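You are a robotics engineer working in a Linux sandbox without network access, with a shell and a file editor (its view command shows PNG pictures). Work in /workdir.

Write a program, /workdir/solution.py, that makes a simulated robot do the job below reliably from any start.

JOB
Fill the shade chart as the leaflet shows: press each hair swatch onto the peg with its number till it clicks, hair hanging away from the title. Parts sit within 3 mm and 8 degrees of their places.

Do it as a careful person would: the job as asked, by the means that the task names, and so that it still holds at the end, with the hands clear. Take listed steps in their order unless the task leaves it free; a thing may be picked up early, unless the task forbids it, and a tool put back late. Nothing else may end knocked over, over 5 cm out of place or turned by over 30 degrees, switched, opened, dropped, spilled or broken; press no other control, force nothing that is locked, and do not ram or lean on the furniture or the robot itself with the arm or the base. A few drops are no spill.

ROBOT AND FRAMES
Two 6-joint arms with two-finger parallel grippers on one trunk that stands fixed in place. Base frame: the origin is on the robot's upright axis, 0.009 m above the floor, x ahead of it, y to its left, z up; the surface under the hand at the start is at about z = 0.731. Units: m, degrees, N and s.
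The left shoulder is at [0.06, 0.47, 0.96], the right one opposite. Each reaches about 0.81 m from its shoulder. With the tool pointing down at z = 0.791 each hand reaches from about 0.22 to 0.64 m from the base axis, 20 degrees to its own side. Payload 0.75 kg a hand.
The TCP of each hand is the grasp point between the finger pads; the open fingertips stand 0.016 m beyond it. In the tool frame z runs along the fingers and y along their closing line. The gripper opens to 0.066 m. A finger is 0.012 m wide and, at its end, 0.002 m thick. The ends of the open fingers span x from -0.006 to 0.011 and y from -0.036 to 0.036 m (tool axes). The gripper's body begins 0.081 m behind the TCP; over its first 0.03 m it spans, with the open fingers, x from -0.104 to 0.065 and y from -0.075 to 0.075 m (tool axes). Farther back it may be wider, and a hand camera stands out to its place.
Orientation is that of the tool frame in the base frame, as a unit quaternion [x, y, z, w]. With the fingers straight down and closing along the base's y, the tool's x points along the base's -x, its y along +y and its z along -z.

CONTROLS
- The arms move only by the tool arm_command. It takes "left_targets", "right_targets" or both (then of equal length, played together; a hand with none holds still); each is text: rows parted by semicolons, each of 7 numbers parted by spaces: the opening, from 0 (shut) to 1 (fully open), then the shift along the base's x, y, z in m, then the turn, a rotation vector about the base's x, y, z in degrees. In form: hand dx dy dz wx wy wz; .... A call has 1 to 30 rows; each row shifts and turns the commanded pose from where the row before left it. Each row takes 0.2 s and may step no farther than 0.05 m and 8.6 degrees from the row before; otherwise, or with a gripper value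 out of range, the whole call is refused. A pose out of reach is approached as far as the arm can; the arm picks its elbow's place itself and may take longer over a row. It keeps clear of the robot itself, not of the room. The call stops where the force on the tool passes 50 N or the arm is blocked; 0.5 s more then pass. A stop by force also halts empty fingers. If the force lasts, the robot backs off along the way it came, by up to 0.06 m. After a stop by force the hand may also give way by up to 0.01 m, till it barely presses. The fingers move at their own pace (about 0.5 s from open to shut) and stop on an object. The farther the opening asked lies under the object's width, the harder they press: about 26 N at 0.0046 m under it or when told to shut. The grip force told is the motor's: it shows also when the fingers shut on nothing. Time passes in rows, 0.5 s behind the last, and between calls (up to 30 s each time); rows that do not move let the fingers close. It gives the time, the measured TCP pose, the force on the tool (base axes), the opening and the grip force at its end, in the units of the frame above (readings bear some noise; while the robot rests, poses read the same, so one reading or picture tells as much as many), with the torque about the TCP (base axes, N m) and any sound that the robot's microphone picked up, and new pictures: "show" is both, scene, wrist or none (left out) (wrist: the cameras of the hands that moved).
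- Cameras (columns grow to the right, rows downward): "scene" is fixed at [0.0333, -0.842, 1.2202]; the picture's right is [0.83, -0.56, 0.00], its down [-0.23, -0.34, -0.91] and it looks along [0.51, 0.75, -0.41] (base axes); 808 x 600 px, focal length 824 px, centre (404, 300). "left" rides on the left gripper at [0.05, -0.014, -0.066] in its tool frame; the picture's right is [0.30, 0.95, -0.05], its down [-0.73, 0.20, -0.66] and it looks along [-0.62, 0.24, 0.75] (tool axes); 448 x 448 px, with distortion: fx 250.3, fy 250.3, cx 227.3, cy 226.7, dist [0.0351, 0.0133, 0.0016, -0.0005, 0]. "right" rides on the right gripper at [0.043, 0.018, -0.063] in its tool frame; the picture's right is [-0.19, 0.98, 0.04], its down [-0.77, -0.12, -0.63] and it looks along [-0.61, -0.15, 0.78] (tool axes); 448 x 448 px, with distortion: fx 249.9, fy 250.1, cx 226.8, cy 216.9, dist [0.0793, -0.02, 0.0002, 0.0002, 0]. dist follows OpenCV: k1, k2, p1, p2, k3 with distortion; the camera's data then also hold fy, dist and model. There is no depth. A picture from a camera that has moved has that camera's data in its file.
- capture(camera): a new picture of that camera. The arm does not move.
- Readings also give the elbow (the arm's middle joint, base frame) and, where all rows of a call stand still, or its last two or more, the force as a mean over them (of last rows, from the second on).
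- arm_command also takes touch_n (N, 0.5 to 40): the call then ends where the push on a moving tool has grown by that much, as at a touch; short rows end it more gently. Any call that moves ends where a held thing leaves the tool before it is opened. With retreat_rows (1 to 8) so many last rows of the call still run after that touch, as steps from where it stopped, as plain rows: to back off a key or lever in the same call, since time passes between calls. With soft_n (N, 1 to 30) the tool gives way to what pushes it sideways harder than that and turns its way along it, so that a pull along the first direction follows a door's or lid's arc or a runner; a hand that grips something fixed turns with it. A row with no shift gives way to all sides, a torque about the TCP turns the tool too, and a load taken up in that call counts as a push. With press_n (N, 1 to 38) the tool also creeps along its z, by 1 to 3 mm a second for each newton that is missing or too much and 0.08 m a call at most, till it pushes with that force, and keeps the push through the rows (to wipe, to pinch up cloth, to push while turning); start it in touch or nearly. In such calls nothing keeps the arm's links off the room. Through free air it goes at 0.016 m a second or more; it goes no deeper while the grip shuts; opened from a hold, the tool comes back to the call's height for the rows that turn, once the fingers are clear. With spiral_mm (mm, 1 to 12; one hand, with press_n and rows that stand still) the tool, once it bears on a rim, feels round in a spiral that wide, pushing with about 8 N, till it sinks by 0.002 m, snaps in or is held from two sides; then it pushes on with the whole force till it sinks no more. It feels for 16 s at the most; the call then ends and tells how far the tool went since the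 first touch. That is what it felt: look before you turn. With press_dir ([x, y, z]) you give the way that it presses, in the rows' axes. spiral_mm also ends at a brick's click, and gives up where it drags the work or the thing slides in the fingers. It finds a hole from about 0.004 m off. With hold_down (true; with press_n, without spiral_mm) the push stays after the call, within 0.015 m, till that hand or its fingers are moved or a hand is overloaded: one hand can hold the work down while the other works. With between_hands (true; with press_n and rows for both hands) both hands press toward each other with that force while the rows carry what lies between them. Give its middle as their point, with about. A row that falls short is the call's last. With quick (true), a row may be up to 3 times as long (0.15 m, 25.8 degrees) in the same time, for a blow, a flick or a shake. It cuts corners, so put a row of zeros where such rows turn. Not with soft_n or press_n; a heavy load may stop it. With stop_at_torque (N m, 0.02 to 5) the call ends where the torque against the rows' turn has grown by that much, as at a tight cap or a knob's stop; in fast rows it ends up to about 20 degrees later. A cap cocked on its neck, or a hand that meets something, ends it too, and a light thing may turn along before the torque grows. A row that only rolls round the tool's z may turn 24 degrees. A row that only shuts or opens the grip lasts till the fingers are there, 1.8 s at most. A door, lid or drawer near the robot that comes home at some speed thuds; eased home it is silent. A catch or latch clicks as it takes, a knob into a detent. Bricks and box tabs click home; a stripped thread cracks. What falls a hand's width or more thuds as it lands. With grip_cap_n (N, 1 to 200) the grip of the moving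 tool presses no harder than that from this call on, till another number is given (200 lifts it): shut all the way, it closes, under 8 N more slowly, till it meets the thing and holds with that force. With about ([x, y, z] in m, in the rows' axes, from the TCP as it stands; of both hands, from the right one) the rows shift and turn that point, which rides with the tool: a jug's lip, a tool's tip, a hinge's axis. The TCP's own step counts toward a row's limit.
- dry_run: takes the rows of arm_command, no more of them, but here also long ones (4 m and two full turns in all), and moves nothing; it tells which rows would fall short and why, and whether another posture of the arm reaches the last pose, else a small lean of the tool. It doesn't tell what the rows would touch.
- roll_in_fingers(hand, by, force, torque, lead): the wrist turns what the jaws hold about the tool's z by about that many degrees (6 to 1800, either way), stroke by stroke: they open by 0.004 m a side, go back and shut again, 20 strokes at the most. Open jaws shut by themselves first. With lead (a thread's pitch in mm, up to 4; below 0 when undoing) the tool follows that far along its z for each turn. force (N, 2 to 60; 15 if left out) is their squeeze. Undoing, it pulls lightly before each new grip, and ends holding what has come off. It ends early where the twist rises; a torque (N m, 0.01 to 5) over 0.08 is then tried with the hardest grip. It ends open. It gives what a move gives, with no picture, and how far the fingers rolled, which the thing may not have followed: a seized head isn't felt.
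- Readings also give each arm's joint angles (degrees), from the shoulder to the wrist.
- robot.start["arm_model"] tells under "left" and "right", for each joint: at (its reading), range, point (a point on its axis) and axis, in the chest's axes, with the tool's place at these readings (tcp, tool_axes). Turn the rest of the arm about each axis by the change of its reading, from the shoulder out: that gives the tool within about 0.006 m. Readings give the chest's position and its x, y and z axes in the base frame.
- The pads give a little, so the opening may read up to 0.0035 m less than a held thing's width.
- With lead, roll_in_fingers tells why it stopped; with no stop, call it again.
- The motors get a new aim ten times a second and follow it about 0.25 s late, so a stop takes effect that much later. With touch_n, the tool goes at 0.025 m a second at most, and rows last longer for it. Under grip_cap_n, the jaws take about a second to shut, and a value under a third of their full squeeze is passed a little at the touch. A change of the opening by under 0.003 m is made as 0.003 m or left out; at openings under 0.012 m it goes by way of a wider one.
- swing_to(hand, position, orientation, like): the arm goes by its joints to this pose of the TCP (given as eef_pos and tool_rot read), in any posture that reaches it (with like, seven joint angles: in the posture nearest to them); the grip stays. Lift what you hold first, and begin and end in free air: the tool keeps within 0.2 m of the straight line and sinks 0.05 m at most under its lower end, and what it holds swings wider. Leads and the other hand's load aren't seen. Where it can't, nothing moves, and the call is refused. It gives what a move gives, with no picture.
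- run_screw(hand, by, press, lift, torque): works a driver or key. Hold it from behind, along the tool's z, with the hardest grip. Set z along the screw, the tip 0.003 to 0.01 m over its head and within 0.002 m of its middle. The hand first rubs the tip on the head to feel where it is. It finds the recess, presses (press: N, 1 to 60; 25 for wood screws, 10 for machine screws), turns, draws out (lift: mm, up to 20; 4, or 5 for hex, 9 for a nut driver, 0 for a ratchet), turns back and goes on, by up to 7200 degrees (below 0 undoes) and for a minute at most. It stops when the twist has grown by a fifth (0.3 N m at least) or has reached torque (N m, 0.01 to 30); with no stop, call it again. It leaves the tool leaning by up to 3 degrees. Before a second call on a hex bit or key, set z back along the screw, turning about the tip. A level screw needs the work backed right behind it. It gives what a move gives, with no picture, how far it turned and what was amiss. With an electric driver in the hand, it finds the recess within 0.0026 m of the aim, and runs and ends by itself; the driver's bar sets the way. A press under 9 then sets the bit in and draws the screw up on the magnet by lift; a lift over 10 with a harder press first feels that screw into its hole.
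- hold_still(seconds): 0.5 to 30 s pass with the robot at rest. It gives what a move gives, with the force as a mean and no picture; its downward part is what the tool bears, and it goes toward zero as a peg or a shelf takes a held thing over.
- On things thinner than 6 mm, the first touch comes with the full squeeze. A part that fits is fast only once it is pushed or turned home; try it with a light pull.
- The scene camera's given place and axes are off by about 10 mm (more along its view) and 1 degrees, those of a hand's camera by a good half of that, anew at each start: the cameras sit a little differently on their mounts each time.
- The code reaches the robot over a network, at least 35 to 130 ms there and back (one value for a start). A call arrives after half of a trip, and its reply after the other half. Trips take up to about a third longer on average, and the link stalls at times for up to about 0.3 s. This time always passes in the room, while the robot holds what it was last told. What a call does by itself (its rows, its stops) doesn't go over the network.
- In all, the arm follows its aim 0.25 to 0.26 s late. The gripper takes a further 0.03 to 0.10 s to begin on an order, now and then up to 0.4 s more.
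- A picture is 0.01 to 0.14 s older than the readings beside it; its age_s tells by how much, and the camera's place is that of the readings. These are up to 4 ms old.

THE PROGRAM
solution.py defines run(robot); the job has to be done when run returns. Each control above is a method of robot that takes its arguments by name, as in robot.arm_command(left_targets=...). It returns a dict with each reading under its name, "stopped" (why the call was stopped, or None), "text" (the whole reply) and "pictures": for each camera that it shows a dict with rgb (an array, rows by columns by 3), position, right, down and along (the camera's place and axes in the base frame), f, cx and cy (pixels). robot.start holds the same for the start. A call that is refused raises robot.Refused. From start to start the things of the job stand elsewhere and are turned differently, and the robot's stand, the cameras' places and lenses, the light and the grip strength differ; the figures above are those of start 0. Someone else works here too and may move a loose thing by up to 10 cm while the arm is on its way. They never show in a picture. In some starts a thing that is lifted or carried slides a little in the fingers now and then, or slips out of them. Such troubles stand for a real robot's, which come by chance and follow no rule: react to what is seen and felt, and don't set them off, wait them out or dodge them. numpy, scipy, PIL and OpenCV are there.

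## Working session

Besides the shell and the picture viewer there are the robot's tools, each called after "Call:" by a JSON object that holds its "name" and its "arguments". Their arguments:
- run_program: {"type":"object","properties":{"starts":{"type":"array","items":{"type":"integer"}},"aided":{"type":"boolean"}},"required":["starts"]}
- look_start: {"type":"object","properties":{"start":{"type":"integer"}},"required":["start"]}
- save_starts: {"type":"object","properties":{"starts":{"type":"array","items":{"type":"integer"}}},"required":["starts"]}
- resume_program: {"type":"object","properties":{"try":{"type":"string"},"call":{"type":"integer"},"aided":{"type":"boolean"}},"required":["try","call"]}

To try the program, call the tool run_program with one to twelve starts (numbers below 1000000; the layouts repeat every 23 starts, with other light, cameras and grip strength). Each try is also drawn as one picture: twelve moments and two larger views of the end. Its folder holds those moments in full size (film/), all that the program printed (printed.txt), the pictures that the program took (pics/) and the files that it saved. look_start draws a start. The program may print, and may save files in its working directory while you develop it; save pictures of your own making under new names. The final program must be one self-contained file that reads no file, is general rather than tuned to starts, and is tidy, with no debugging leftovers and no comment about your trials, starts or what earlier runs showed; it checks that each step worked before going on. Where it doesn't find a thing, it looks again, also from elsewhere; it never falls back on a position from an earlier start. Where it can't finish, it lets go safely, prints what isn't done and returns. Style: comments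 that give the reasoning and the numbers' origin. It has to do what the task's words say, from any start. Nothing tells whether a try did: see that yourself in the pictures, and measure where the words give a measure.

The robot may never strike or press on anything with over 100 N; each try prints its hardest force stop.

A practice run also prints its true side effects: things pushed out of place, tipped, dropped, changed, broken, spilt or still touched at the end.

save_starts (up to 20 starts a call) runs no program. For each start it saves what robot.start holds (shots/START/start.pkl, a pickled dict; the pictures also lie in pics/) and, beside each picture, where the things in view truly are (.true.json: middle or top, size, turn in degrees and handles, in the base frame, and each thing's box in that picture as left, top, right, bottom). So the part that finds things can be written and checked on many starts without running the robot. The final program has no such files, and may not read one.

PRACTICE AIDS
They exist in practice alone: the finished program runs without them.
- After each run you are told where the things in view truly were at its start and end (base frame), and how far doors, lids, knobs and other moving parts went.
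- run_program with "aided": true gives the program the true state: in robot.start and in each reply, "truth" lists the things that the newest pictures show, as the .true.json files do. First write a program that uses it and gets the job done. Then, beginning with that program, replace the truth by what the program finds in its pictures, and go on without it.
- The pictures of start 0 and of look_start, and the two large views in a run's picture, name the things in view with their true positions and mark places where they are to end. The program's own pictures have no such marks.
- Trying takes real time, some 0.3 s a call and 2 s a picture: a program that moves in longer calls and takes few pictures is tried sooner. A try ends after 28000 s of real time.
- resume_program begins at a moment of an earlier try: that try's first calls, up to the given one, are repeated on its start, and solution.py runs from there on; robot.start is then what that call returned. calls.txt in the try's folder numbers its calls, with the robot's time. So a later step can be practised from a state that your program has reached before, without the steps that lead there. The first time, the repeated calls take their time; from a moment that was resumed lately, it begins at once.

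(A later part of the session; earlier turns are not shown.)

```bash
cd /workdir && cat src/p2_see.py src/p3_things.py
```

```text
# ---------------------------------------------------------------------------
# Seeing: outlines of known shapes are fitted to the edges in a hand camera's picture
# ---------------------------------------------------------------------------

# Points on an outline, the way it runs there, the way out of the shape, and whether the inside
# is brighter (1), darker (-1) or only different (0).
Outline = namedtuple("Outline", "points along outward contrast")
# A fitted pose; for each outline point whether it is in sight and whether an edge lies on it;
# and how firmly the edges hold the pose (an information matrix).
Fit = namedtuple("Fit", "pose outline seen found firmness")


def stroke(start, end, count, outward, contrast):
    points = np.linspace(start, end, count)
    same = np.ones((count, 1))
    return Outline(points, same * unit(points[-1] - points[0]), same * outward,
                   np.full(count, contrast))


def join(outlines):
    return Outline(*(np.concatenate(part) for part in zip(*outlines)))


def select(outline, keep):
    return Outline(*(part[keep] for part in outline))


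def blocks(normals, limits, eye, points):
    """Whether the convex body (normals . p <= limits) lies between the eye and each point."""
    gap = limits - points @ normals.T
    rate = (eye - points) @ normals.T + 1e-12
    enter = np.where(rate < 0, gap / rate, 0).max(-1)
    leave = np.where(rate > 0, gap / rate, 1).min(-1)
    return np.maximum(enter, 0) < np.minimum(leave, 1)


# A finger is a wedge. In the tip's frame: where its far, near, inner and outer face end, and how
# they flare toward the wrist. Measured from the fingers' outlines in the hand cameras.
FINGER_END = np.array([-0.0045, 0.0054, 0.0, 0.002])
FINGER_FLARE = np.array([-0.342, 0.210, 0.090, 0.413])


def finger_point(x_face, y_face, side, width, height):
    faces = FINGER_END + FINGER_FLARE * height
    return np.array([faces[x_face], side * (width / 2 + faces[y_face]), -height])


def finger_outline(width):
    strokes = []
    for side in (1, -1):
        for x_face, y_face, outward in ((0, 2, [-1, -side, 0]), (1, 3, [1, 0, 0.3])):
            ends = [finger_point(x_face, y_face, side, width, h) for h in (0.002, 0.026)]
            strokes.append(stroke(*ends, 16, outward, -1))
        middle = side * width / 2 * Y
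        strokes.append(stroke(middle - 0.0035 * X, middle + 0.004 * X, 10, [0, -side, 1], -1))
    return join(strokes)


class View:
    """A hand camera's picture, with the arm's state when it was taken."""

    def __init__(self, picture, arm):
        self.picture, self.arm = picture, arm
        self.rgb = picture["rgb"].astype(np.float32)
        self.joints, self.width = arm.joints, arm.width
        self.locate()

    def locate(self):
        self.tip = self.arm.tip_at(self.joints)
        self.pose = self.tip @ self.arm.camera

    def pixels(self, points):
        """OpenCV's lens model; points far outside the view get a pixel outside the picture."""
        lens = self.picture
        k1, k2, p1, p2 = lens.get("dist", np.zeros(5))[:4]
        ray = (points - place_of(self.pose)) @ self.pose[:3, :3]
        depth = np.maximum(ray[..., 2], 0.65 * length(ray[..., :2]) + 1e-6)
        x, y = ray[..., 0] / depth, ray[..., 1] / depth
        r2 = x * x + y * y
        radial = 1 + k1 * r2 + k2 * r2 * r2
        column = lens["f"] * (x * radial + 2 * p1 * x * y + p2 * (r2 + 2 * x * x))
        row = lens.get("fy", lens["f"]) * (y * radial + 2 * p2 * x * y + p1 * (r2 + 2 * y * y))
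        return np.stack([column + lens["cx"], row + lens["cy"]], -1)

    def sample(self, pixels, image=None):
        image = self.rgb if image is None else image
        where = pixels.astype(np.float32).reshape(-1, *pixels.shape[-2:])
        values = cv2.remap(image, where, None, cv2.INTER_LINEAR, borderMode=cv2.BORDER_REPLICATE)
        return values.reshape(pixels.shape[:-1] + image.shape[2:])

    def colours(self, points):
        return self.sample(self.pixels(points))

    def frames(self, points):
        pixels = self.pixels(points)
        return ((pixels > 3) & (pixels < np.array(self.rgb.shape[1::-1]) - 4)).all(-1)

    def shows(self, points):
        """In the picture and not behind a finger (grown by 1 mm, except on its inner face)."""
        shown = self.frames(points)
        local = (points - place_of(self.tip)) @ self.tip[:3, :3]
        outward = np.array([-1, 1, -1, 1])
        for side in (1, -1):
            normals = (np.array([X, X, side * Y, side * Y]) + np.outer(FINGER_FLARE, Z))
            limits = FINGER_END + [-0.001, 0.001, self.width / 2, self.width / 2 + 0.001]
            shown &= ~blocks(np.vstack([normals * outward[:, None], Z]),
                             np.r_[limits * outward, 0.001], place_of(self.arm.camera), local)
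        return shown


def edge_normals(view, outline, pose):
    points = carry(pose, outline.points)
    pixels = view.pixels(points)
    along = unit(view.pixels(carry(pose, outline.points + 1e-4 * outline.along)) - pixels)
    outward = view.pixels(carry(pose, outline.points + 1e-4 * outline.outward)) - pixels
    normals = along[:, ::-1] * [-1, 1]
    return pixels, along, normals * np.where((normals * outward).sum(1) < 0, -1, 1)[:, None]


def find_edges(view, outline, pose, reach):
    """For each outline point the best edge across it, within reach pixels."""
    pixels, along, normals = edge_normals(view, outline, pose)
    steps = np.arange(-reach - 1.5, reach + 1.6, 0.5)
    line = pixels[:, None] + normals[:, None] * steps[:, None]
    profile = np.mean([view.sample(line + k * along[:, None]) for k in range(-2, 3)], 0)
    drop = (profile[:, :-4] + profile[:, 1:-3] - profile[:, 3:-1] - profile[:, 4:]) / 2
    contrast = outline.contrast[:, None]
    strength = np.where(contrast == 0, length(drop) / 3**0.5, drop.mean(-1) * contrast)
    before, here, after = strength[:, :-2], strength[:, 1:-1], strength[:, 2:]
    # Three grey levels are above the grain. Strength saturates, so that bold print nearby does
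    # not draw the outline off a faint edge.
    peak = (here >= before) & (here > after) & (here > 3)
    merit = peak * here / (np.abs(here) + 10) * np.exp(-(steps[3:-3] / reach) ** 2)
    best = np.arange(len(pixels)), merit.argmax(1)
    between = (before - after)[best] / (2 * (before - 2 * here + after)[best] - 1e-6)
    offset = steps[3:-3][best[1]] + 0.5 * np.clip(between, -1, 1)
    weight = peak[best] * here[best] / (np.abs(here[best]) + 10)
    return pixels + normals * offset[:, None], normals, weight


def fit_outline(view, shape, expected, spread, reach, start=None, occluded=True):
    """Moves a shape till its outline lies on the picture's edges.

    shape(eye) gives the outline as seen from a point in its own frame. spread tells how far
    (shift, turn; own axes) the pose may be from the expected one. The search for edges begins
    reach pixels wide and narrows down.
    """
    pose = expected if start is None else start
    prior = np.diag(np.asarray(spread, float) ** -2)
    nudges = np.array([pose_from(1e-5 * step) for step in np.eye(6)])
    for width in [*np.geomspace(max(reach, 2), 2, 5), 2]:
        outline = shape(place_of(inverse(pose) @ view.pose))
        seen = (view.shows if occluded else view.frames)(carry(pose, outline.points))
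        edges, normals, weight = find_edges(view, outline, pose, round(2 * width) / 2)
        for _ in range(4):
            pixels = view.pixels(carry(pose, outline.points))
            miss = ((edges - pixels) * normals).sum(1)
            slopes = ((view.pixels(carry(pose @ nudges, outline.points)) - pixels)
                      * normals).sum(-1) / 1e-5
            trust = seen * weight / ((width / 4) ** 2 + miss**2)
            firmness = (slopes * trust) @ slopes.T
            pull = slopes @ (trust * miss) - prior @ vector_from(inverse(expected) @ pose)
            pose = pose @ pose_from(np.linalg.solve(firmness + prior, pull))
    return Fit(pose, outline, seen, seen & (weight > 0) & (np.abs(miss) < 1.1), firmness)


def support(fit, part=True):
    """The share of the outline in sight (or of a part of it) that lies on edges."""
    return (fit.found & part).sum() / max((fit.seen & part).sum(), 1)


def scan(view, outline, near, radius, yaws, cell):
    """Tries an outline shifted and turned in the plane of a pose. Gives (score, pose), best first.

    The picture is redrawn as seen square on, and only the directions of its edges are kept, so
    that light and colour cast don't matter. Outline points with and without a known contrast
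    may lie at different heights, so each kind gets a drawing of its own.
    """
    margin = int(length(outline.points[:, :2]).max() / cell) + 3
    steps = np.arange(-int(radius / cell) - margin, int(radius / cell) + margin + 1) * cell
    plane = grid(steps, steps, [0]).reshape(len(steps), len(steps), 3)
    signed = outline.contrast != 0
    layers = []
    for kind in (signed, ~signed):
        points = carry(near, plane + Z * outline.points[kind, 2].sum() / max(kind.sum(), 1))
        drawing = cv2.GaussianBlur(np.log(view.colours(points) + 20), (0, 0), 0.7)
        slope = (cv2.Sobel(drawing, -1, 0, 1) + 1j * cv2.Sobel(drawing, -1, 1, 0)) / 8
        slope *= view.shows(points)[..., None]
        faint = 0.015**2    # steps in brightness of 1.5 % a cell count half
        if kind is signed:
            layer = slope.mean(-1) / np.sqrt(np.abs(slope.mean(-1)) ** 2 + faint)
        else:
            layer = (slope**2).mean(-1) / ((np.abs(slope) ** 2).mean(-1) + faint)
        layers += [layer.real, layer.imag]
    layers = np.stack(layers, -1).astype(np.float32)
    scores = []
    for yaw in yaws:
        cells = np.round(carry(turn("z", yaw), outline.points)[:, :2] / cell).astype(int) + margin
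        angle = np.arctan2(outline.outward[:, 1], outline.outward[:, 0]) + yaw
        wanted = [-outline.contrast * np.cos(angle), -outline.contrast * np.sin(angle),
                  ~signed * np.cos(2 * angle), ~signed * np.sin(2 * angle)]
        stencil = np.zeros((2 * margin + 1, 2 * margin + 1, 4), np.float32)
        np.add.at(stencil, tuple(cells.T), np.transpose(wanted) / len(cells))
        scores.append(cv2.matchTemplate(layers, stencil, cv2.TM_CCORR))
    best, which = np.max(scores, 0), np.argmax(scores, 0)
    peaks = np.argwhere((best == cv2.dilate(best, np.ones((7, 7)))) & (best > 0.02))
    peaks = sorted(map(tuple, peaks), key=lambda peak: -best[peak])[:40]
    return [(best[i, j], near @ level(*plane[i + margin, j + margin], yaws[which[i, j]]))
            for i, j in peaks]


def locate_camera(arm, views):
    """Finds where the camera truly sits, from where it sees the fingers.

    The median of several pictures keeps the fingers and blurs the room away. The data give the
    camera's place within about 6 mm and 0.6 degrees.
    """
    picture = dict(views[0].picture, rgb=np.median([view.rgb for view in views], 0))
    view, outline = View(picture, arm), finger_outline(views[0].width)
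    normals = edge_normals(view, outline, view.tip)[2]
    shade = np.log(cv2.GaussianBlur(view.rgb.max(-1), (0, 0), 2) + 20)
    tries = view.tip @ shift(*grid(*[np.linspace(-0.02, 0.02, 29)] * 3).T)
    pixels = view.pixels(carry(tries, outline.points))
    step = view.sample(pixels + 4 * normals, shade) - view.sample(pixels - 4 * normals, shade)
    fit = fit_outline(view, lambda eye: outline, view.tip, [0.005] * 3 + [0.5 * DEG] * 3, 10,
                      start=tries[step.mean(1).argmax()], occluded=False)
    if support(fit) < 0.7:
        raise Setback(f"the {arm.side} camera does not make out its fingers")
    arm.camera = inverse(fit.pose) @ view.pose
    for view in views:
        view.locate()


# ---------------------------------------------------------------------------
# The kit. Its proportions were measured from pictures, for a chart 0.32 m wide; the true size
# is found at each start. Frames: x toward the title (away from the hair), y to the left, z up.
# The chart's origin is the middle of its face, a swatch's the middle of its clip's underside.
# ---------------------------------------------------------------------------

BOARD = np.array([0.135, 0.160, 0.008])     # half sizes, as are the next four
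PEG = np.array([0.003, 0.006, 0.0035])
CLIP = np.array([0.009, 0.012, 0.0085])
STRIPE = np.array([0.0367, 0.0162])         # the grey field under each swatch
CHIP = np.array([0.0082, 0.0097])           # the colour sample beside it
# The pegs in the leaflet's order: row by row, beginning at the title.
PEGS = grid(0.0858 - 0.0775 * np.arange(3), 0.1240 - 0.07454 * np.arange(4), [0])
LAST_ROW = [8, 9, 10, 11]
STRIPE_AT = np.array([-0.0242, 0, 0])       # from the peg, as are the next two
CHIP_AT = np.array([-0.0215, -0.0290, 0])
NUMBER_AT = np.array([0.0, -0.0330, 0])
TITLE_FROM = 0.1106
BEVEL = 0.0014
HAIR_END = -0.0576


def hair_sections(share):
    """Middles and half axes of the tuft's oval cross-sections, from root (0) to end (1)."""
    def curve(*values):
        return np.polyval(np.polyfit([0, 0.5, 1], values, 2), share)
    middles = np.stack([-0.010 - 0.046 * share, 0 * share, curve(0.0052, 0.0041, 0.0014)], 1)
    halves = np.stack([0 * share, curve(0.0075, 0.0125, 0.0162), curve(0.0037, 0.004, 0.003)], 1)
    return middles, halves


HAIR_MIDDLES, HAIR_HALVES = hair_sections(np.linspace(0.08, 0.9, 20))


def rectangle(middle, half, corner, counts, contrast):
    strokes = []
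    for axis, other, size, span, count in zip((X, Y), (Y, X), half, half[1::-1], counts):
        for side in (1, -1):
            centre, run = middle + side * size * axis, (span - corner) * other
            strokes.append(stroke(centre - run, centre + run, count, side * axis, contrast))
    return join(strokes)


def chart_outline(scale):
    parts = [rectangle(np.zeros(3), BOARD, 0.005, (40, 34), 0),
             stroke([TITLE_FROM, -0.155, 0], [TITLE_FROM, 0.155, 0], 60, -X, -1)]
    for peg in PEGS:
        parts.append(rectangle(peg + STRIPE_AT, STRIPE, 0.006, (4, 12), -1))
        parts.append(rectangle(peg + CHIP_AT, CHIP, 0.004, (5, 4), 0))
    outline = join(parts)
    return outline._replace(points=outline.points * scale)


def clip_outline(eye):
    """The clip's silhouette, and the creases round its top, which is its brightest face."""
    middle, strokes = CLIP * Z, []
    for run, first, second in itertools.product(range(3), (1, -1), (1, -1)):
        faces = np.array([first * np.eye(3)[run - 1], second * np.eye(3)[run - 2]])
        facing = faces @ (eye - middle) > np.abs(faces) @ CLIP
        outward, along = faces.sum(0), np.eye(3)[run]
        axis = middle + outward * (CLIP - BEVEL)
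        if facing.sum() == 1:
            across = unit(np.cross(along, eye - axis))
            outward = across * np.sign(across @ outward)
            centre = axis + BEVEL * outward
        elif facing.all() and outward[2] > 0:
            centre, outward = axis + BEVEL * unit(outward), outward - 2 * Z
        else:
            continue
        span = along * (CLIP - 0.0025)
        on_top = faces.sum(0)[2] > 0
        strokes.append(stroke(centre - span, centre + span, 10 if on_top else 5, outward,
                              int(on_top)))
    return join(strokes)


def hair_outline(eye):
    sides = []
    for side in (1, -1):
        rim = HAIR_MIDDLES
        for _ in range(2):
            along = unit(np.gradient(rim, axis=0))
            outward = side * unit(np.cross(along, eye - rim))
            rim = HAIR_MIDDLES + HAIR_HALVES * unit(HAIR_HALVES * outward)
        sides.append(Outline(rim, along, outward, np.zeros(len(rim), int)))
    return join(sides + [stroke([HAIR_END, -0.009, 0.0014], [HAIR_END, 0.009, 0.0014], 6, -X, 0)])


def box_blocks(middle, half, eye, points):
    return blocks(np.vstack([np.eye(3), -np.eye(3)]), np.r_[half + middle, half - middle],
                  eye, points)


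def tuft_blocks(eye, points):
    normals = np.array([X, -X, Y + 0.19 * X, -Y + 0.19 * X, Z - 0.06 * X, -Z])
    return blocks(normals, np.array([-0.009, -HAIR_END, 0.007, 0.007, 0.010, 0]), eye, points)


def swatch_outline(eye, scale):
    eye = eye / scale
    clip, hair = clip_outline(eye), hair_outline(eye)
    outline = join([select(clip, ~tuft_blocks(eye, clip.points)),
                    select(hair, ~box_blocks(CLIP * Z, CLIP + 0.001, eye, hair.points))])
    return outline._replace(points=outline.points * scale)
```

```bash
cd /workdir && cat src/p4_chart.py src/p5_swatch.py
```

```text
# ---------------------------------------------------------------------------
# Finding the chart, which also serves as the target for calibrating the arms
# ---------------------------------------------------------------------------

def flatten(pose, z):
    return level(*pose[:2, 3], z, yaw_of(pose))


class Chart:
    """What is known of the chart: its pose, and the scale that the whole kit shares."""

    def __init__(self):
        self.pose, self.scale = None, 1.0

    @property
    def table(self):
        return self.pose[2, 3] - 2 * BOARD[2] * self.scale

    def seat(self, peg, pose=None):
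        """The pose of a swatch that is home on this peg."""
        return (self.pose if pose is None else pose) @ shift(*PEGS[peg] * self.scale)

    def beyond(self, points, pose=None):
        """How far points lie outside the board, seen from above."""
        local = carry(inverse(self.pose if pose is None else pose), points)
        return (np.abs(local[..., :2]) - BOARD[:2] * self.scale).max(-1)

    def fit(self, view, pose, scale):
        """A right fit has over nine tenths of the outline on edges, one a peg off far less."""
        outline, start = chart_outline(scale), None
        for reach in (12, 8):
            fit = fit_outline(view, lambda eye: outline, pose, [0.02] * 3 + [3 * DEG] * 3, reach,
                              start)
            start = fit.pose
        if support(fit) < 0.88 or fit.found.sum() < 150:
            return None
        from_camera = inverse(view.pose) @ fit.pose
        from_camera[:3, 3] *= self.scale / scale
        return view.pose @ from_camera

    def search(self, view, near, radius, swing, sizes=(1.0,)):
        """The chart's pose in a view, within radius and swing of another; None if not seen."""
        yaws = np.arange(-swing, swing + DEG, 3 * DEG)
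        guesses = [(score, pose, scale) for scale in self.scale * np.array(sizes) for score, pose
                   in scan(view, chart_outline(scale), near, radius, yaws, 0.003)[:3]]
        for _, pose, scale in sorted(guesses, key=lambda guess: -guess[0])[:6]:
            pose = self.fit(view, pose, scale)
            if pose is not None:
                return pose
        return None


# What an arm's errors are expected to be: its mount, its joints, their bending, its fingers.
ERROR_SPREAD = np.r_[[0.004] * 3, [0.4 * DEG] * 3, [1 * DEG] * 3, [2.5 * DEG] * 3,
                     [0.5 * DEG] * 3, [0.002] * 3, [0.8 * DEG] * 3]


def calibrate(arms, chart, sightings):
    """Finds the arms' errors and the chart's pose and scale that explain the sightings best.

    A sighting is a view and where its camera stood over a chart of scale 1. The arms' travel
    between views supplies the scale. Gives the largest distance left unexplained.
    """
    joints = np.array([view.joints for view, _ in sightings])

    def misfit(values):
        chart.pose, chart.scale = level(*values[:4]), values[4]
        for arm, errors in zip(arms, values[5:].reshape(len(arms), -1) * ERROR_SPREAD):
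            arm.base_error = shift(*arm.shoulder) @ pose_from(errors[:6]) @ shift(*-arm.shoulder)
            arm.joint_error, arm.sag = errors[6:12], errors[12:15]
            arm.tip_in_tool = TIP @ pose_from(errors[15:])
        seen = np.array([camera for _, camera in sightings])
        seen[:, :3, 3] *= chart.scale
        seen = chart.pose @ seen
        read = np.empty_like(seen)
        for arm in arms:
            own = [view.arm is arm for view, _ in sightings]
            read[own] = arm.tip_at(joints[own]) @ arm.camera
        turned = Rotation.from_matrix((seen @ inverse(read))[:, :3, :3]).as_rotvec()
        return np.c_[place_of(seen) - place_of(read), turned]

    noise = np.r_[[0.0007] * 3, [0.15 * DEG] * 3]
    start = np.r_[place_of(chart.pose), yaw_of(chart.pose), chart.scale,
                  np.zeros(len(arms) * len(ERROR_SPREAD))]
    best = least_squares(lambda values: np.r_[(misfit(values) / noise).ravel(), values[5:],
                                              (values[4] - 1) / 0.05],
                         start, x_scale="jac").x
    return length(misfit(best)[:, :3]).max()


# ---------------------------------------------------------------------------
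# The leaflet stands right behind the chart: an obstacle, and it bears pictures of swatches
# ---------------------------------------------------------------------------

LEAFLET_SLOPE = turn("y", -62 * DEG)
# Its dark "from above" panel is the one part that stands out in any light. In sheet widths:
LEAFLET_PANEL = rectangle(np.array([0.164, -0.3205, 0]), [0.121, 0.1445], 0.01, (20, 20), -1)


class Leaflet:
    def __init__(self, chart, views):
        behind = flatten(chart.pose, chart.table) @ shift(BOARD[0] * chart.scale + 0.04)
        guesses = []
        for view, width in itertools.product(views, (0.38, 0.42, 0.46)):
            panel = LEAFLET_PANEL._replace(points=LEAFLET_PANEL.points * width)
            guesses += [(score, pose, view, panel, width) for score, pose
                        in scan(view, panel, behind @ LEAFLET_SLOPE, 0.24, [0], 0.005)[:1]]
        for _, pose, view, panel, width in sorted(guesses, key=lambda guess: -guess[0]):
            fit = fit_outline(view, lambda eye: panel, pose, [0.03] * 3 + [4 * DEG] * 3, 10)
            if fit.found.mean() > 0.65 and support(fit) > 0.9:
                # Its foot is on the table, which settles its distance and so its size.
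                eye, ray = place_of(view.pose), place_of(fit.pose) - place_of(view.pose)
                farther = (chart.table - eye[2]) / ray[2]
                self.pose = level(*eye + farther * ray, yaw_of(fit.pose @ inverse(LEAFLET_SLOPE)))
                self.half_width = farther * width / 2
                return
        raise Setback("the leaflet is not in sight")

    def faces(self):
        """The sheet and its stand as a convex body; the stand is about half as deep as wide."""
        return np.array([LEAFLET_SLOPE[:3, 2], X, Y, -Y]), np.array([0, 1, 1, 1]) * self.half_width

    def gap(self, points):
        normals, limits = self.faces()
        return (carry(inverse(self.pose), points) @ normals.T - limits).max(-1)

    def hides(self, eye, points):
        own = inverse(self.pose)
        return blocks(*self.faces(), carry(own, eye[None])[0], carry(own, points))


# ---------------------------------------------------------------------------
# Finding swatches, and reading which peg each one belongs on
# ---------------------------------------------------------------------------

# How far a swatch that lies flat may be from a first guess.
LYING = [0.006, 0.006, 0.0007, 0.4 * DEG, 0.4 * DEG, 10 * DEG]


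def fit_swatch(view, pose, scale, spread=LYING, reach=0.003):
    """A swatch's pose near the given one, and its merit: 1 for a perfect fit, 0 for none."""
    distance = length(place_of(pose) - place_of(view.pose))
    fit = fit_outline(view, lambda eye: swatch_outline(eye, scale), pose, spread,
                      2 + reach * view.picture["f"] / distance)
    hair = fit.outline.points[:, 0] < -0.011 * scale
    if fit.seen[~hair].mean() < 0.6 or fit.seen[hair].mean() < 0.25:
        return fit.pose, 0.0
    return fit.pose, 0.65 * support(fit, ~hair) + 0.35 * support(fit, hair)


def spine(pose, scale):
    """Points along a swatch; it lies within about 0.016 m of them."""
    return carry(pose, np.linspace(0, -0.046 * scale * X, 4))


def spacing(pose, other, scale):
    """The least distance between the spines of two swatches, seen from above."""
    between = spine(pose, scale)[..., None, :2] - spine(other, scale)[..., None, :, :2]
    return length(between).min((-1, -2))


def spot_swatches(view, near, radius, scale):
    """(merit, pose) of all that looks like a swatch lying level with a pose and near it.

    Real swatches score over 0.5 in the scan and about 0.95 in the fit; a fit that has slipped
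    along one scores less, and is left to lose against the right one.
    """
    from_above = swatch_outline(5 * Z, scale)
    spotted = []
    for score, pose in scan(view, from_above, near, radius, np.arange(0, 360, 10) * DEG, 0.0015):
        if score > 0.45:
            pose, merit = fit_swatch(view, pose, scale)
            if merit > 0.76:
                spotted.append((merit + score / 2, flatten(pose, near[2, 3])))
    return sorted(spotted, key=lambda one: -one[0])


def patch(view, pose, half):
    """The picture of a rectangle (half sizes), seen square on; None where it is hidden."""
    points = grid(np.linspace(1, -1, 32) * half[0], np.linspace(1, -1, 48) * half[1], [0])
    points = carry(pose, points).reshape(32, 48, 3)
    return view.colours(points) if view.shows(points).mean() > 0.97 else None


def lettering(image):
    """The ink of a printed number at a standard size, and the colour of its ground.

    Clip and chart bear the same type at different sizes, so the two can be laid on each other.
    """
    grey = image.mean(-1)
    dark, light = np.percentile(grey, [4, 75])
    ink = np.clip((light - grey) / (light - dark + 1) - 0.2, 0, 1).astype(np.float32) + 1e-6
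    moments = cv2.moments(ink)
    middle = np.array([moments["m10"], moments["m01"]]) / moments["m00"]
    spread = np.sqrt(np.array([moments["mu20"], moments["mu02"]]) / moments["m00"])
    where = grid(np.linspace(-2, 2, 20), np.linspace(-1.8, 1.8, 36))[:, ::-1] * spread + middle
    ink = cv2.remap(ink, where.reshape(20, 36, 2).astype(np.float32), None, cv2.INTER_LINEAR)
    strokes = cv2.GaussianBlur(ink, (0, 0), 1.2) - cv2.GaussianBlur(ink, (0, 0), 4)
    legible = np.clip(4 * (light - dark) / light - 0.6, 0, 1)     # glare can wash a number out
    return legible * unit(strokes.ravel()), np.median(image[grey >= light], 0)


# What one picture tells of a swatch or of a peg's field. Near, legible pictures weigh more.
Reading = namedtuple("Reading", "number colour weight")


def read_off(view, number, number_half, colour, colour_half):
    printed, coloured = patch(view, number, number_half), patch(view, colour, colour_half)
    if printed is None or coloured is None:
        return []
    strokes, white = lettering(printed)
    ray = place_of(view.pose) - place_of(number)
    weight = (0.05 + strokes @ strokes) * ray[2] / length(ray) ** 3
    return [Reading(strokes, np.median(coloured, (0, 1)) / white, weight)]


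def read_field(view, seat, scale):
    return read_off(view, seat @ shift(*NUMBER_AT * scale), np.array([0.0105, 0.0163]) * scale,
                    seat @ shift(*CHIP_AT * scale), CHIP * scale / 2)


def read_swatch(view, pose, scale):
    return read_off(view, pose @ shift(z=2 * CLIP[2] * scale), (CLIP - 0.0012) * scale,
                    pose @ shift(-0.035 * scale, 0, 0.007), np.array([0.01, 0.005]) * scale)


def summary(readings):
    weights = [reading.weight for reading in readings]
    return (np.average([reading.number for reading in readings], 0, weights),
            np.average([reading.colour for reading in readings], 0, weights))


def mismatch(swatch_readings, field_readings):
    """About 0.15 for a swatch and its own field, and 0.35 or more for any other.

    The number tells like shades apart, and the colour like numbers (0.8 and 0.9). Against their
    whites, hair is a third darker than its printed sample. Hue counts more than brightness.
    """
    if not swatch_readings:
        return 1.0
    (number, hair), (printed, chip) = summary(swatch_readings), summary(field_readings)
    tint = np.log((hair + 0.05) / (0.65 * chip + 0.13))
    return (1 - number @ unit(printed)) / 2 + length(tint - 0.65 * tint.mean())
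```

```bash
cd /workdir && cat src/p6_scene.py src/p7_plan.py
```

```text
# ---------------------------------------------------------------------------
# The scene: what lies where, how the hands get about in it, and how they look round
# ---------------------------------------------------------------------------

TABLE_GUESS = 0.735     # the task's figure; good to 0.01 m, which does for looking round
STAND_X = 0.19          # the robot's own stand begins just behind this line
CRUISE = 0.06           # a carried swatch passes 0.02 m over those on the chart, and no higher

# The hand's corners in the tip's frame: fingers, body (the task's figures), camera housing.
HAND = np.vstack([grid([-0.005, 0.005], [-0.036, 0.036], [0]),
                  grid([-0.03, 0.02], [-0.06, 0.06], [-0.05]),
                  grid([-0.04, 0.065], [-0.075, 0.075], [-0.085, -0.13]),
                  grid([-0.108], [-0.03, 0.03], [-0.097]),
                  grid([-0.145], [-0.03, 0.03], [-0.13, -0.18])])

# Looks at the table, for the left arm and mirrored for the right: x, y, yaw, pitch. The first
# six cover the arm's half of the work top; the others add its rim and what the fingers hid.
OUTLOOKS = [(0.29, 0.35, -6, -10), (0.46, 0.37, -6, -10), (0.55, 0.24, -6, 0),
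            (0.42, 0.18, -6, -10), (0.29, 0.19, -6, -10), (0.30, 0.03, -6, -5),
            (0.36, 0.27, -6, 0), (0.50, 0.30, -6, 0), (0.54, 0.42, 10, 0),
            (0.38, 0.46, 30, -10), (0.42, 0.12, -45, 5), (0.38, 0.10, -130, -10),
            (0.38, 0.28, -130, -10), (0.36, 0.48, -130, -10)]
# Looks at the chart from all round, in its frame (x, y, z, yaw, pitch). They turn each wrist
# joint through the range that it will work in, which sets the joints' errors apart.
CHART_LOOKS = [(-0.17, 0.07, 0.10, -10, 0), (-0.15, 0.10, 0.05, 0, 20),
               (-0.10, 0.13, 0.06, -45, 0), (-0.06, 0.17, 0.06, -90, 0),
               (-0.02, 0.21, 0.06, -125, 0), (0.02, 0.16, 0.06, -55, 30),
               (-0.14, 0.22, 0.10, -60, 10)]
# The strip between the arms where the chart is sought, and the sizes it may seem to have
# while neither its scale nor its distance is known.
MIDDLE = shift(0.48, 0, TABLE_GUESS + 2 * BOARD[2])
ANY_SIZE = np.arange(0.88, 1.13, 0.04)


def mirrored(arm, x, y, z, yaw, pitch):
    return shift(x, arm.sign * y, z) @ stance(arm.sign * yaw * DEG, pitch * DEG)


def outlook(arm, x, y, yaw, pitch):
    return mirrored(arm, x, y, TABLE_GUESS + 0.135, yaw, pitch)


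class Swatch:
    """A loose swatch."""

    def __init__(self, pose, merit):
        self.pose, self.merit, self.readings = pose, merit, []


class Scene:
    def __init__(self, robot):
        self.arms = [Arm(robot, side) for side in ("left", "right")]
        self.chart, self.leaflet = Chart(), None
        self.fields = []        # for each peg, readings of its number and colour sample
        self.loose = []
        self.filled = set()

    # Getting about

    def room(self, tips):
        """How far the hand stays from the leaflet and from the robot's stand."""
        corners = carry(tips, HAND)
        room = corners[..., 0].min(-1) - STAND_X + 0.02
        return np.minimum(room, self.leaflet.gap(corners).min(-1)) if self.leaflet else room

    def park(self, arm):
        rest = mirrored(arm, 0.30, 0.46, TABLE_GUESS + 0.17, 0, 0)
        if arm.off(rest) > 0.04:
            self.glide(arm, rest)

    def travel(self, arm, goal):
        """One arm works at a time; the other waits beside the work."""
        for other in self.arms:
            if other is not arm:
                self.park(other)
        self.glide(arm, goal)

    def glide(self, arm, goal):
        """Up, across and down. Where the hand would swing near something, it turns elsewhere."""
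        table = TABLE_GUESS if self.chart.pose is None else self.chart.table
        ends = [shift(z=max(0, table + CRUISE - tip[2, 3])) @ tip for tip in (arm.tip, goal)]
        open_place = np.array([0.42, arm.sign * 0.28, 0])
        routes = []
        for share in (0, 0.3, 0.6, 1):
            by_way_of = [shift(*share * (open_place - place_of(tip @ shift(z=-0.2)))[:2]) @ tip
                         for tip in ends if share]
            stops = [arm.tip, ends[0], *by_way_of, ends[1], goal]
            routes.append(np.vstack([arm.path(*leg) for leg in zip(stops, stops[1:])]))
        enough = min(0.03, self.room(np.array([arm.tip, goal, *ends])).min() - 0.003)
        drive({arm: max(routes, key=lambda route: min(self.room(route).min(), enough))})

    def look_from(self, arm, tip):
        arm.opening = FULL_OPENING
        self.travel(arm, tip)
        return arm.look()

    # Looking round

    def get_bearings(self):
        """Calibrates cameras and arms, and finds the chart, the leaflet and the swatches."""
        survey, sightings = [], []
        for arm in self.arms:
            views = [self.look_from(arm, outlook(arm, *where)) for where in OUTLOOKS[:6]]
            locate_camera(arm, views)
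            survey += views
            self.calibrate_by(views[-1], sightings)
            if not any(view.arm is arm for view, _ in sightings):
                self.calibrate_by(self.look_from(arm, outlook(arm, 0.27, 0.1, -10, 5)), sightings)
            if not sightings:
                raise Setback("the chart is not in sight")
            for where in CHART_LOOKS:
                tip = self.chart.pose @ mirrored(arm, *where)
                if arm.slack(tip) > 0:
                    self.calibrate_by(self.look_from(arm, tip), sightings)
            if sum(view.arm is arm for view, _ in sightings) < 4:
                raise Setback(f"the {arm.side} camera sees too little of the chart")
        views = survey + [view for view, _ in sightings if view not in survey]
        for view in views:
            view.locate()
        self.leaflet = Leaflet(self.chart, views)
        self.fields = [sum((read_field(view, self.chart.seat(peg), self.chart.scale)
                            for view in views), []) for peg in range(len(PEGS))]
        if not all(self.fields):
            raise Setback("not all numbers on the chart could be read")
        for view in survey:
            self.take_in(view)

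    def calibrate_by(self, view, sightings):
        chart = self.chart
        pose = chart.fit(view, chart.pose, chart.scale) if sightings else None
        if pose is None:
            pose = chart.search(view, MIDDLE, 0.2, 30 * DEG, ANY_SIZE)
        if pose is not None:
            camera = inverse(pose) @ view.pose
            camera[:3, 3] /= chart.scale
            sightings.append((view, camera))
            chart.pose = flatten(pose, pose[2, 3])
            # The model leaves about 0.5 mm unexplained while the chart lies still.
            if calibrate(self.arms, chart, sightings) > 0.003:
                raise Setback("the chart was moved between two looks")

    def take_in(self, view):
        """Notes the loose swatches that a view shows, on the table or on the chart."""
        chart, scale = self.chart, self.chart.scale
        eye, axis = place_of(view.pose), view.pose[:3, 2]
        for height in (chart.table, chart.pose[2, 3]):
            middle = shift(*eye + axis * (height - eye[2]) / axis[2])
            for merit, pose in spot_swatches(view, middle, 0.19, scale):
                on_chart = chart.beyond(spine(pose, scale)[:1])[0] < 0
                if (on_chart == (height > chart.table)
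                        and not self.leaflet.hides(eye, spine(pose, scale)).any()
                        and all(spacing(pose, chart.seat(peg), scale) > 0.015
                                for peg in self.filled)):
                    self.note(view, merit, pose)

    def note(self, view, merit, pose):
        """Of sightings that overlap, the best one stands."""
        scale = self.chart.scale
        rivals = [one for one in self.loose if spacing(pose, one.pose, scale) < 0.018]
        swatch = next((one for one in rivals if apart(pose, one.pose) < 0.004
                       and abs(yaw_of(inverse(pose) @ one.pose)) < 10 * DEG), None)
        if swatch is None:
            if any(one.merit >= merit for one in rivals):
                return
            swatch = Swatch(pose, merit)
            self.loose = [one for one in self.loose if one not in rivals] + [swatch]
        if merit > swatch.merit:
            swatch.pose, swatch.merit = pose, merit
        swatch.readings += read_swatch(view, pose, scale)

    def matches(self):
        """For each free peg the loose swatch that belongs on it, where one has been seen."""
        free = [peg for peg in range(len(PEGS)) if peg not in self.filled]
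        costs = np.array([[mismatch(swatch.readings, self.fields[peg]) for peg in free]
                          for swatch in self.loose]).reshape(-1, len(free))
        # A swatch isn't made to fit a peg only because that peg is left over.
        return {free[column]: self.loose[row] for row, column in zip(*linear_sum_assignment(costs))
                if costs[row, column] < costs[row].min() + 0.1}

    def swatch_for(self, peg, near):
        """The swatch for a peg. If it isn't known, looks round, beginning near a pose."""
        looks = [(arm, outlook(arm, *where)) for arm in self.arms for where in OUTLOOKS]
        while peg not in self.matches():
            if not looks:
                raise Setback("its swatch is nowhere to be seen")
            looks.sort(key=lambda look: apart(look[1] @ shift(-0.07), near))
            self.take_in(self.look_from(*looks.pop(0)))
        return self.matches()[peg]

    def see_chart(self, view):
        """Takes the chart's pose from a view. Gives how far it lay from where it was thought."""
        chart = self.chart
        pose = chart.fit(view, chart.pose, chart.scale)
        if pose is None:
            pose = chart.search(view, chart.pose, 0.13, 30 * DEG)
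        if pose is None:
            raise Setback("the chart is not where it was")
        moved, chart.pose = apart(pose, chart.pose), flatten(pose, chart.pose[2, 3])
        return moved


# ---------------------------------------------------------------------------
# Planning. Each arm reaches only its own half of the chart, and far places only with the hand
# leaning out. So a swatch often has to be set down and taken anew, or by the other hand.
# ---------------------------------------------------------------------------

# The tip's pose on the swatch, the width between the pads, and how unwelcome the grasp is (one
# more move of the swatch costs 1). A firm grasp will do for pressing; the others only fetch.
Grasp = namedtuple("Grasp", "arm tip width cost firm")
PLAY = 0.013    # the fingers open this much wider than what they take


def all_grasps(arms, scale):
    grasps = []
    # Beyond these pitches the hand's body or camera would come within 0.03 m of the table.
    for arm, yaw, pitch in itertools.product(arms, (0, 180), range(-30, 41, 5)):
        def add(x, z, turned, roll, width, cost):
            tip = (shift(x * scale, 0, z) @ stance((yaw + turned) * DEG, pitch * DEG, roll * DEG)
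                   @ shift(z=0.005))
            grasps.append(Grasp(arm, tip, width * scale, cost + 0.5 * (pitch / 40) ** 2,
                                cost == 0 and abs(pitch) <= 25))
        # The clip by its sides, with the tips 5 mm over its underside.
        for roll in (0, 7, -7, 14, -14):
            add(0, 0.0105, 0, roll, 2 * CLIP[1], abs(roll) / 14)
        # The clip by its ends, one finger above the root of the hair.
        add(0, 0.006 + 0.010 * scale, 90, 0, 2 * CLIP[0], 1.2)
        # The hair, with the tips down on the table.
        for x, width in ((-0.030, 0.025), (-0.046, 0.030)):
            add(x, 0.0065, 0, 0, width, 1.2 - 10 * x)
    return grasps


def poses_within(chart, start, goal):
    """The chart's poses on its way from one pose to another."""
    step = vector_from(inverse(start) @ goal)
    count = int(length(step[:3]) / 0.003 + length(step[3:]) / DEG) + 1
    return np.array([start @ pose_from(step * (k + 1) / count) for k in range(count)])


class Planner:
    def __init__(self, scene):
        self.scene, self.chart = scene, scene.chart
        self.grasps = all_grasps(scene.arms, self.chart.scale)
        self.firm = [grasp for grasp in self.grasps if grasp.firm]
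        self.berths = []    # other poses that the chart is yet to be slid to

    def costs(self, poses, grasps):
        """The cost of each grasp (columns) on a swatch at each pose; infinite if it can't be."""
        costs = np.full((len(poses), len(grasps)), np.inf)
        for column, grasp in enumerate(grasps):
            tips = poses @ grasp.tip
            slack = grasp.arm.slack(tips)
            able = slack > 0
            room = self.scene.room(tips[able])
            twist = grasp.arm.joints_for(tips[able])[:, 5] / np.pi
            costs[able, column] = np.where(room > 0.012, grasp.cost / 2 + 0.15 * twist**2
                                           + 0.3 * np.exp(-slack[able] / (4 * DEG))
                                           + 0.6 * np.exp(-np.abs(room) / 0.015), np.inf)
        return costs

    def crowding(self, swatch, grasp):
        """A cost for fingers that would come down close to, or on, a neighbour or the board."""
        chart = self.chart
        aside = (grasp.width + PLAY) / 2 + 0.003
        fingers = carry(swatch.pose @ grasp.tip, grid([-0.005, 0.005], [-aside, aside], [-0.004]))
        gaps = [length(fingers[:, None, :2] - spine(other.pose, chart.scale)[:, :2]).min() - 0.016
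                for other in self.scene.loose if other is not swatch]
        if swatch.pose[2, 3] < chart.table + 0.005:
            gaps.append(chart.beyond(fingers).min())
        return np.interp(min(gaps, default=1), [-0.01, 0.0, 0.005], [6, 2, 0])

    def leeway(self, poses):
        """How far swatches lie from the chart and its way, less the room to take them."""
        points = spine(poses, self.chart.scale)
        ways = [poses_within(self.chart, self.chart.pose, berth) for berth in self.berths]
        room = np.array([0.035, 0.025, 0.025, 0.025])
        return np.min([(self.chart.beyond(points, pose) - room).min(-1)
                       for pose in np.vstack([self.chart.pose[None], *ways])], 0)

    def spots(self, swatch):
        """Free places to set a swatch down."""
        chart, scene = self.chart, self.scene
        x, y, yaw = grid(np.arange(0.27, 0.56, 0.035), np.arange(-0.48, 0.49, 0.04),
                         np.arange(0, 360, 30) * DEG).T
        spots = level(x, y, chart.table, yaw)
        spots = spots[self.leeway(spots) > 0.015]
        if not scene.filled.intersection(LAST_ROW):
            # Drawn in, the chart covers all the table that both hands reach. The lanes between
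            # the last row's pegs then serve for handing over.
            lanes = (PEGS[LAST_ROW][1:] + PEGS[LAST_ROW][:-1]) / 2
            lanes = chart.pose @ shift(*lanes.T * chart.scale)
            spots = np.vstack([spots, lanes[lanes[:, 0, 3] < 0.38]])
        for other in scene.loose:
            if other is not swatch:
                spots = spots[spacing(spots, other.pose, chart.scale) > 0.058]
        return spots

    def next_move(self, swatch, seat, may_press=True):
        """The first move of the cheapest way to a seat: a grasp, and a spot or None for the seat."""
        spots = self.spots(swatch)
        at_spots, at_seat = self.costs(spots, self.firm), self.costs(seat[None], self.firm)[0]
        holding = at_seat
        for _ in range(3):
            lying = 1 + (at_spots + holding).min(1)
            holding = np.minimum(at_seat, (at_spots + lying[:, None]).min(0))
        if not may_press:
            lying = np.minimum(lying, 3)
        moves = []
        at_start = self.costs(swatch.pose[None], self.grasps)[0]
        for grasp, cost in zip(self.grasps, at_start):
            if np.isfinite(cost):
                cost += self.crowding(swatch, grasp)
                if may_press and grasp.firm:
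                    moves.append((cost + self.costs(seat[None], [grasp])[0, 0], grasp, None))
                onward = self.costs(spots, [grasp])[:, 0] + lying + apart(spots, swatch.pose) / 2
                moves.append((cost + onward.min(), grasp, spots[onward.argmin()]))
        cost, grasp, spot = min(moves, key=lambda move: move[0], default=(np.inf, None, None))
        if not np.isfinite(cost):
            raise Setback("no hand can bring its swatch there")
        return grasp, spot
```

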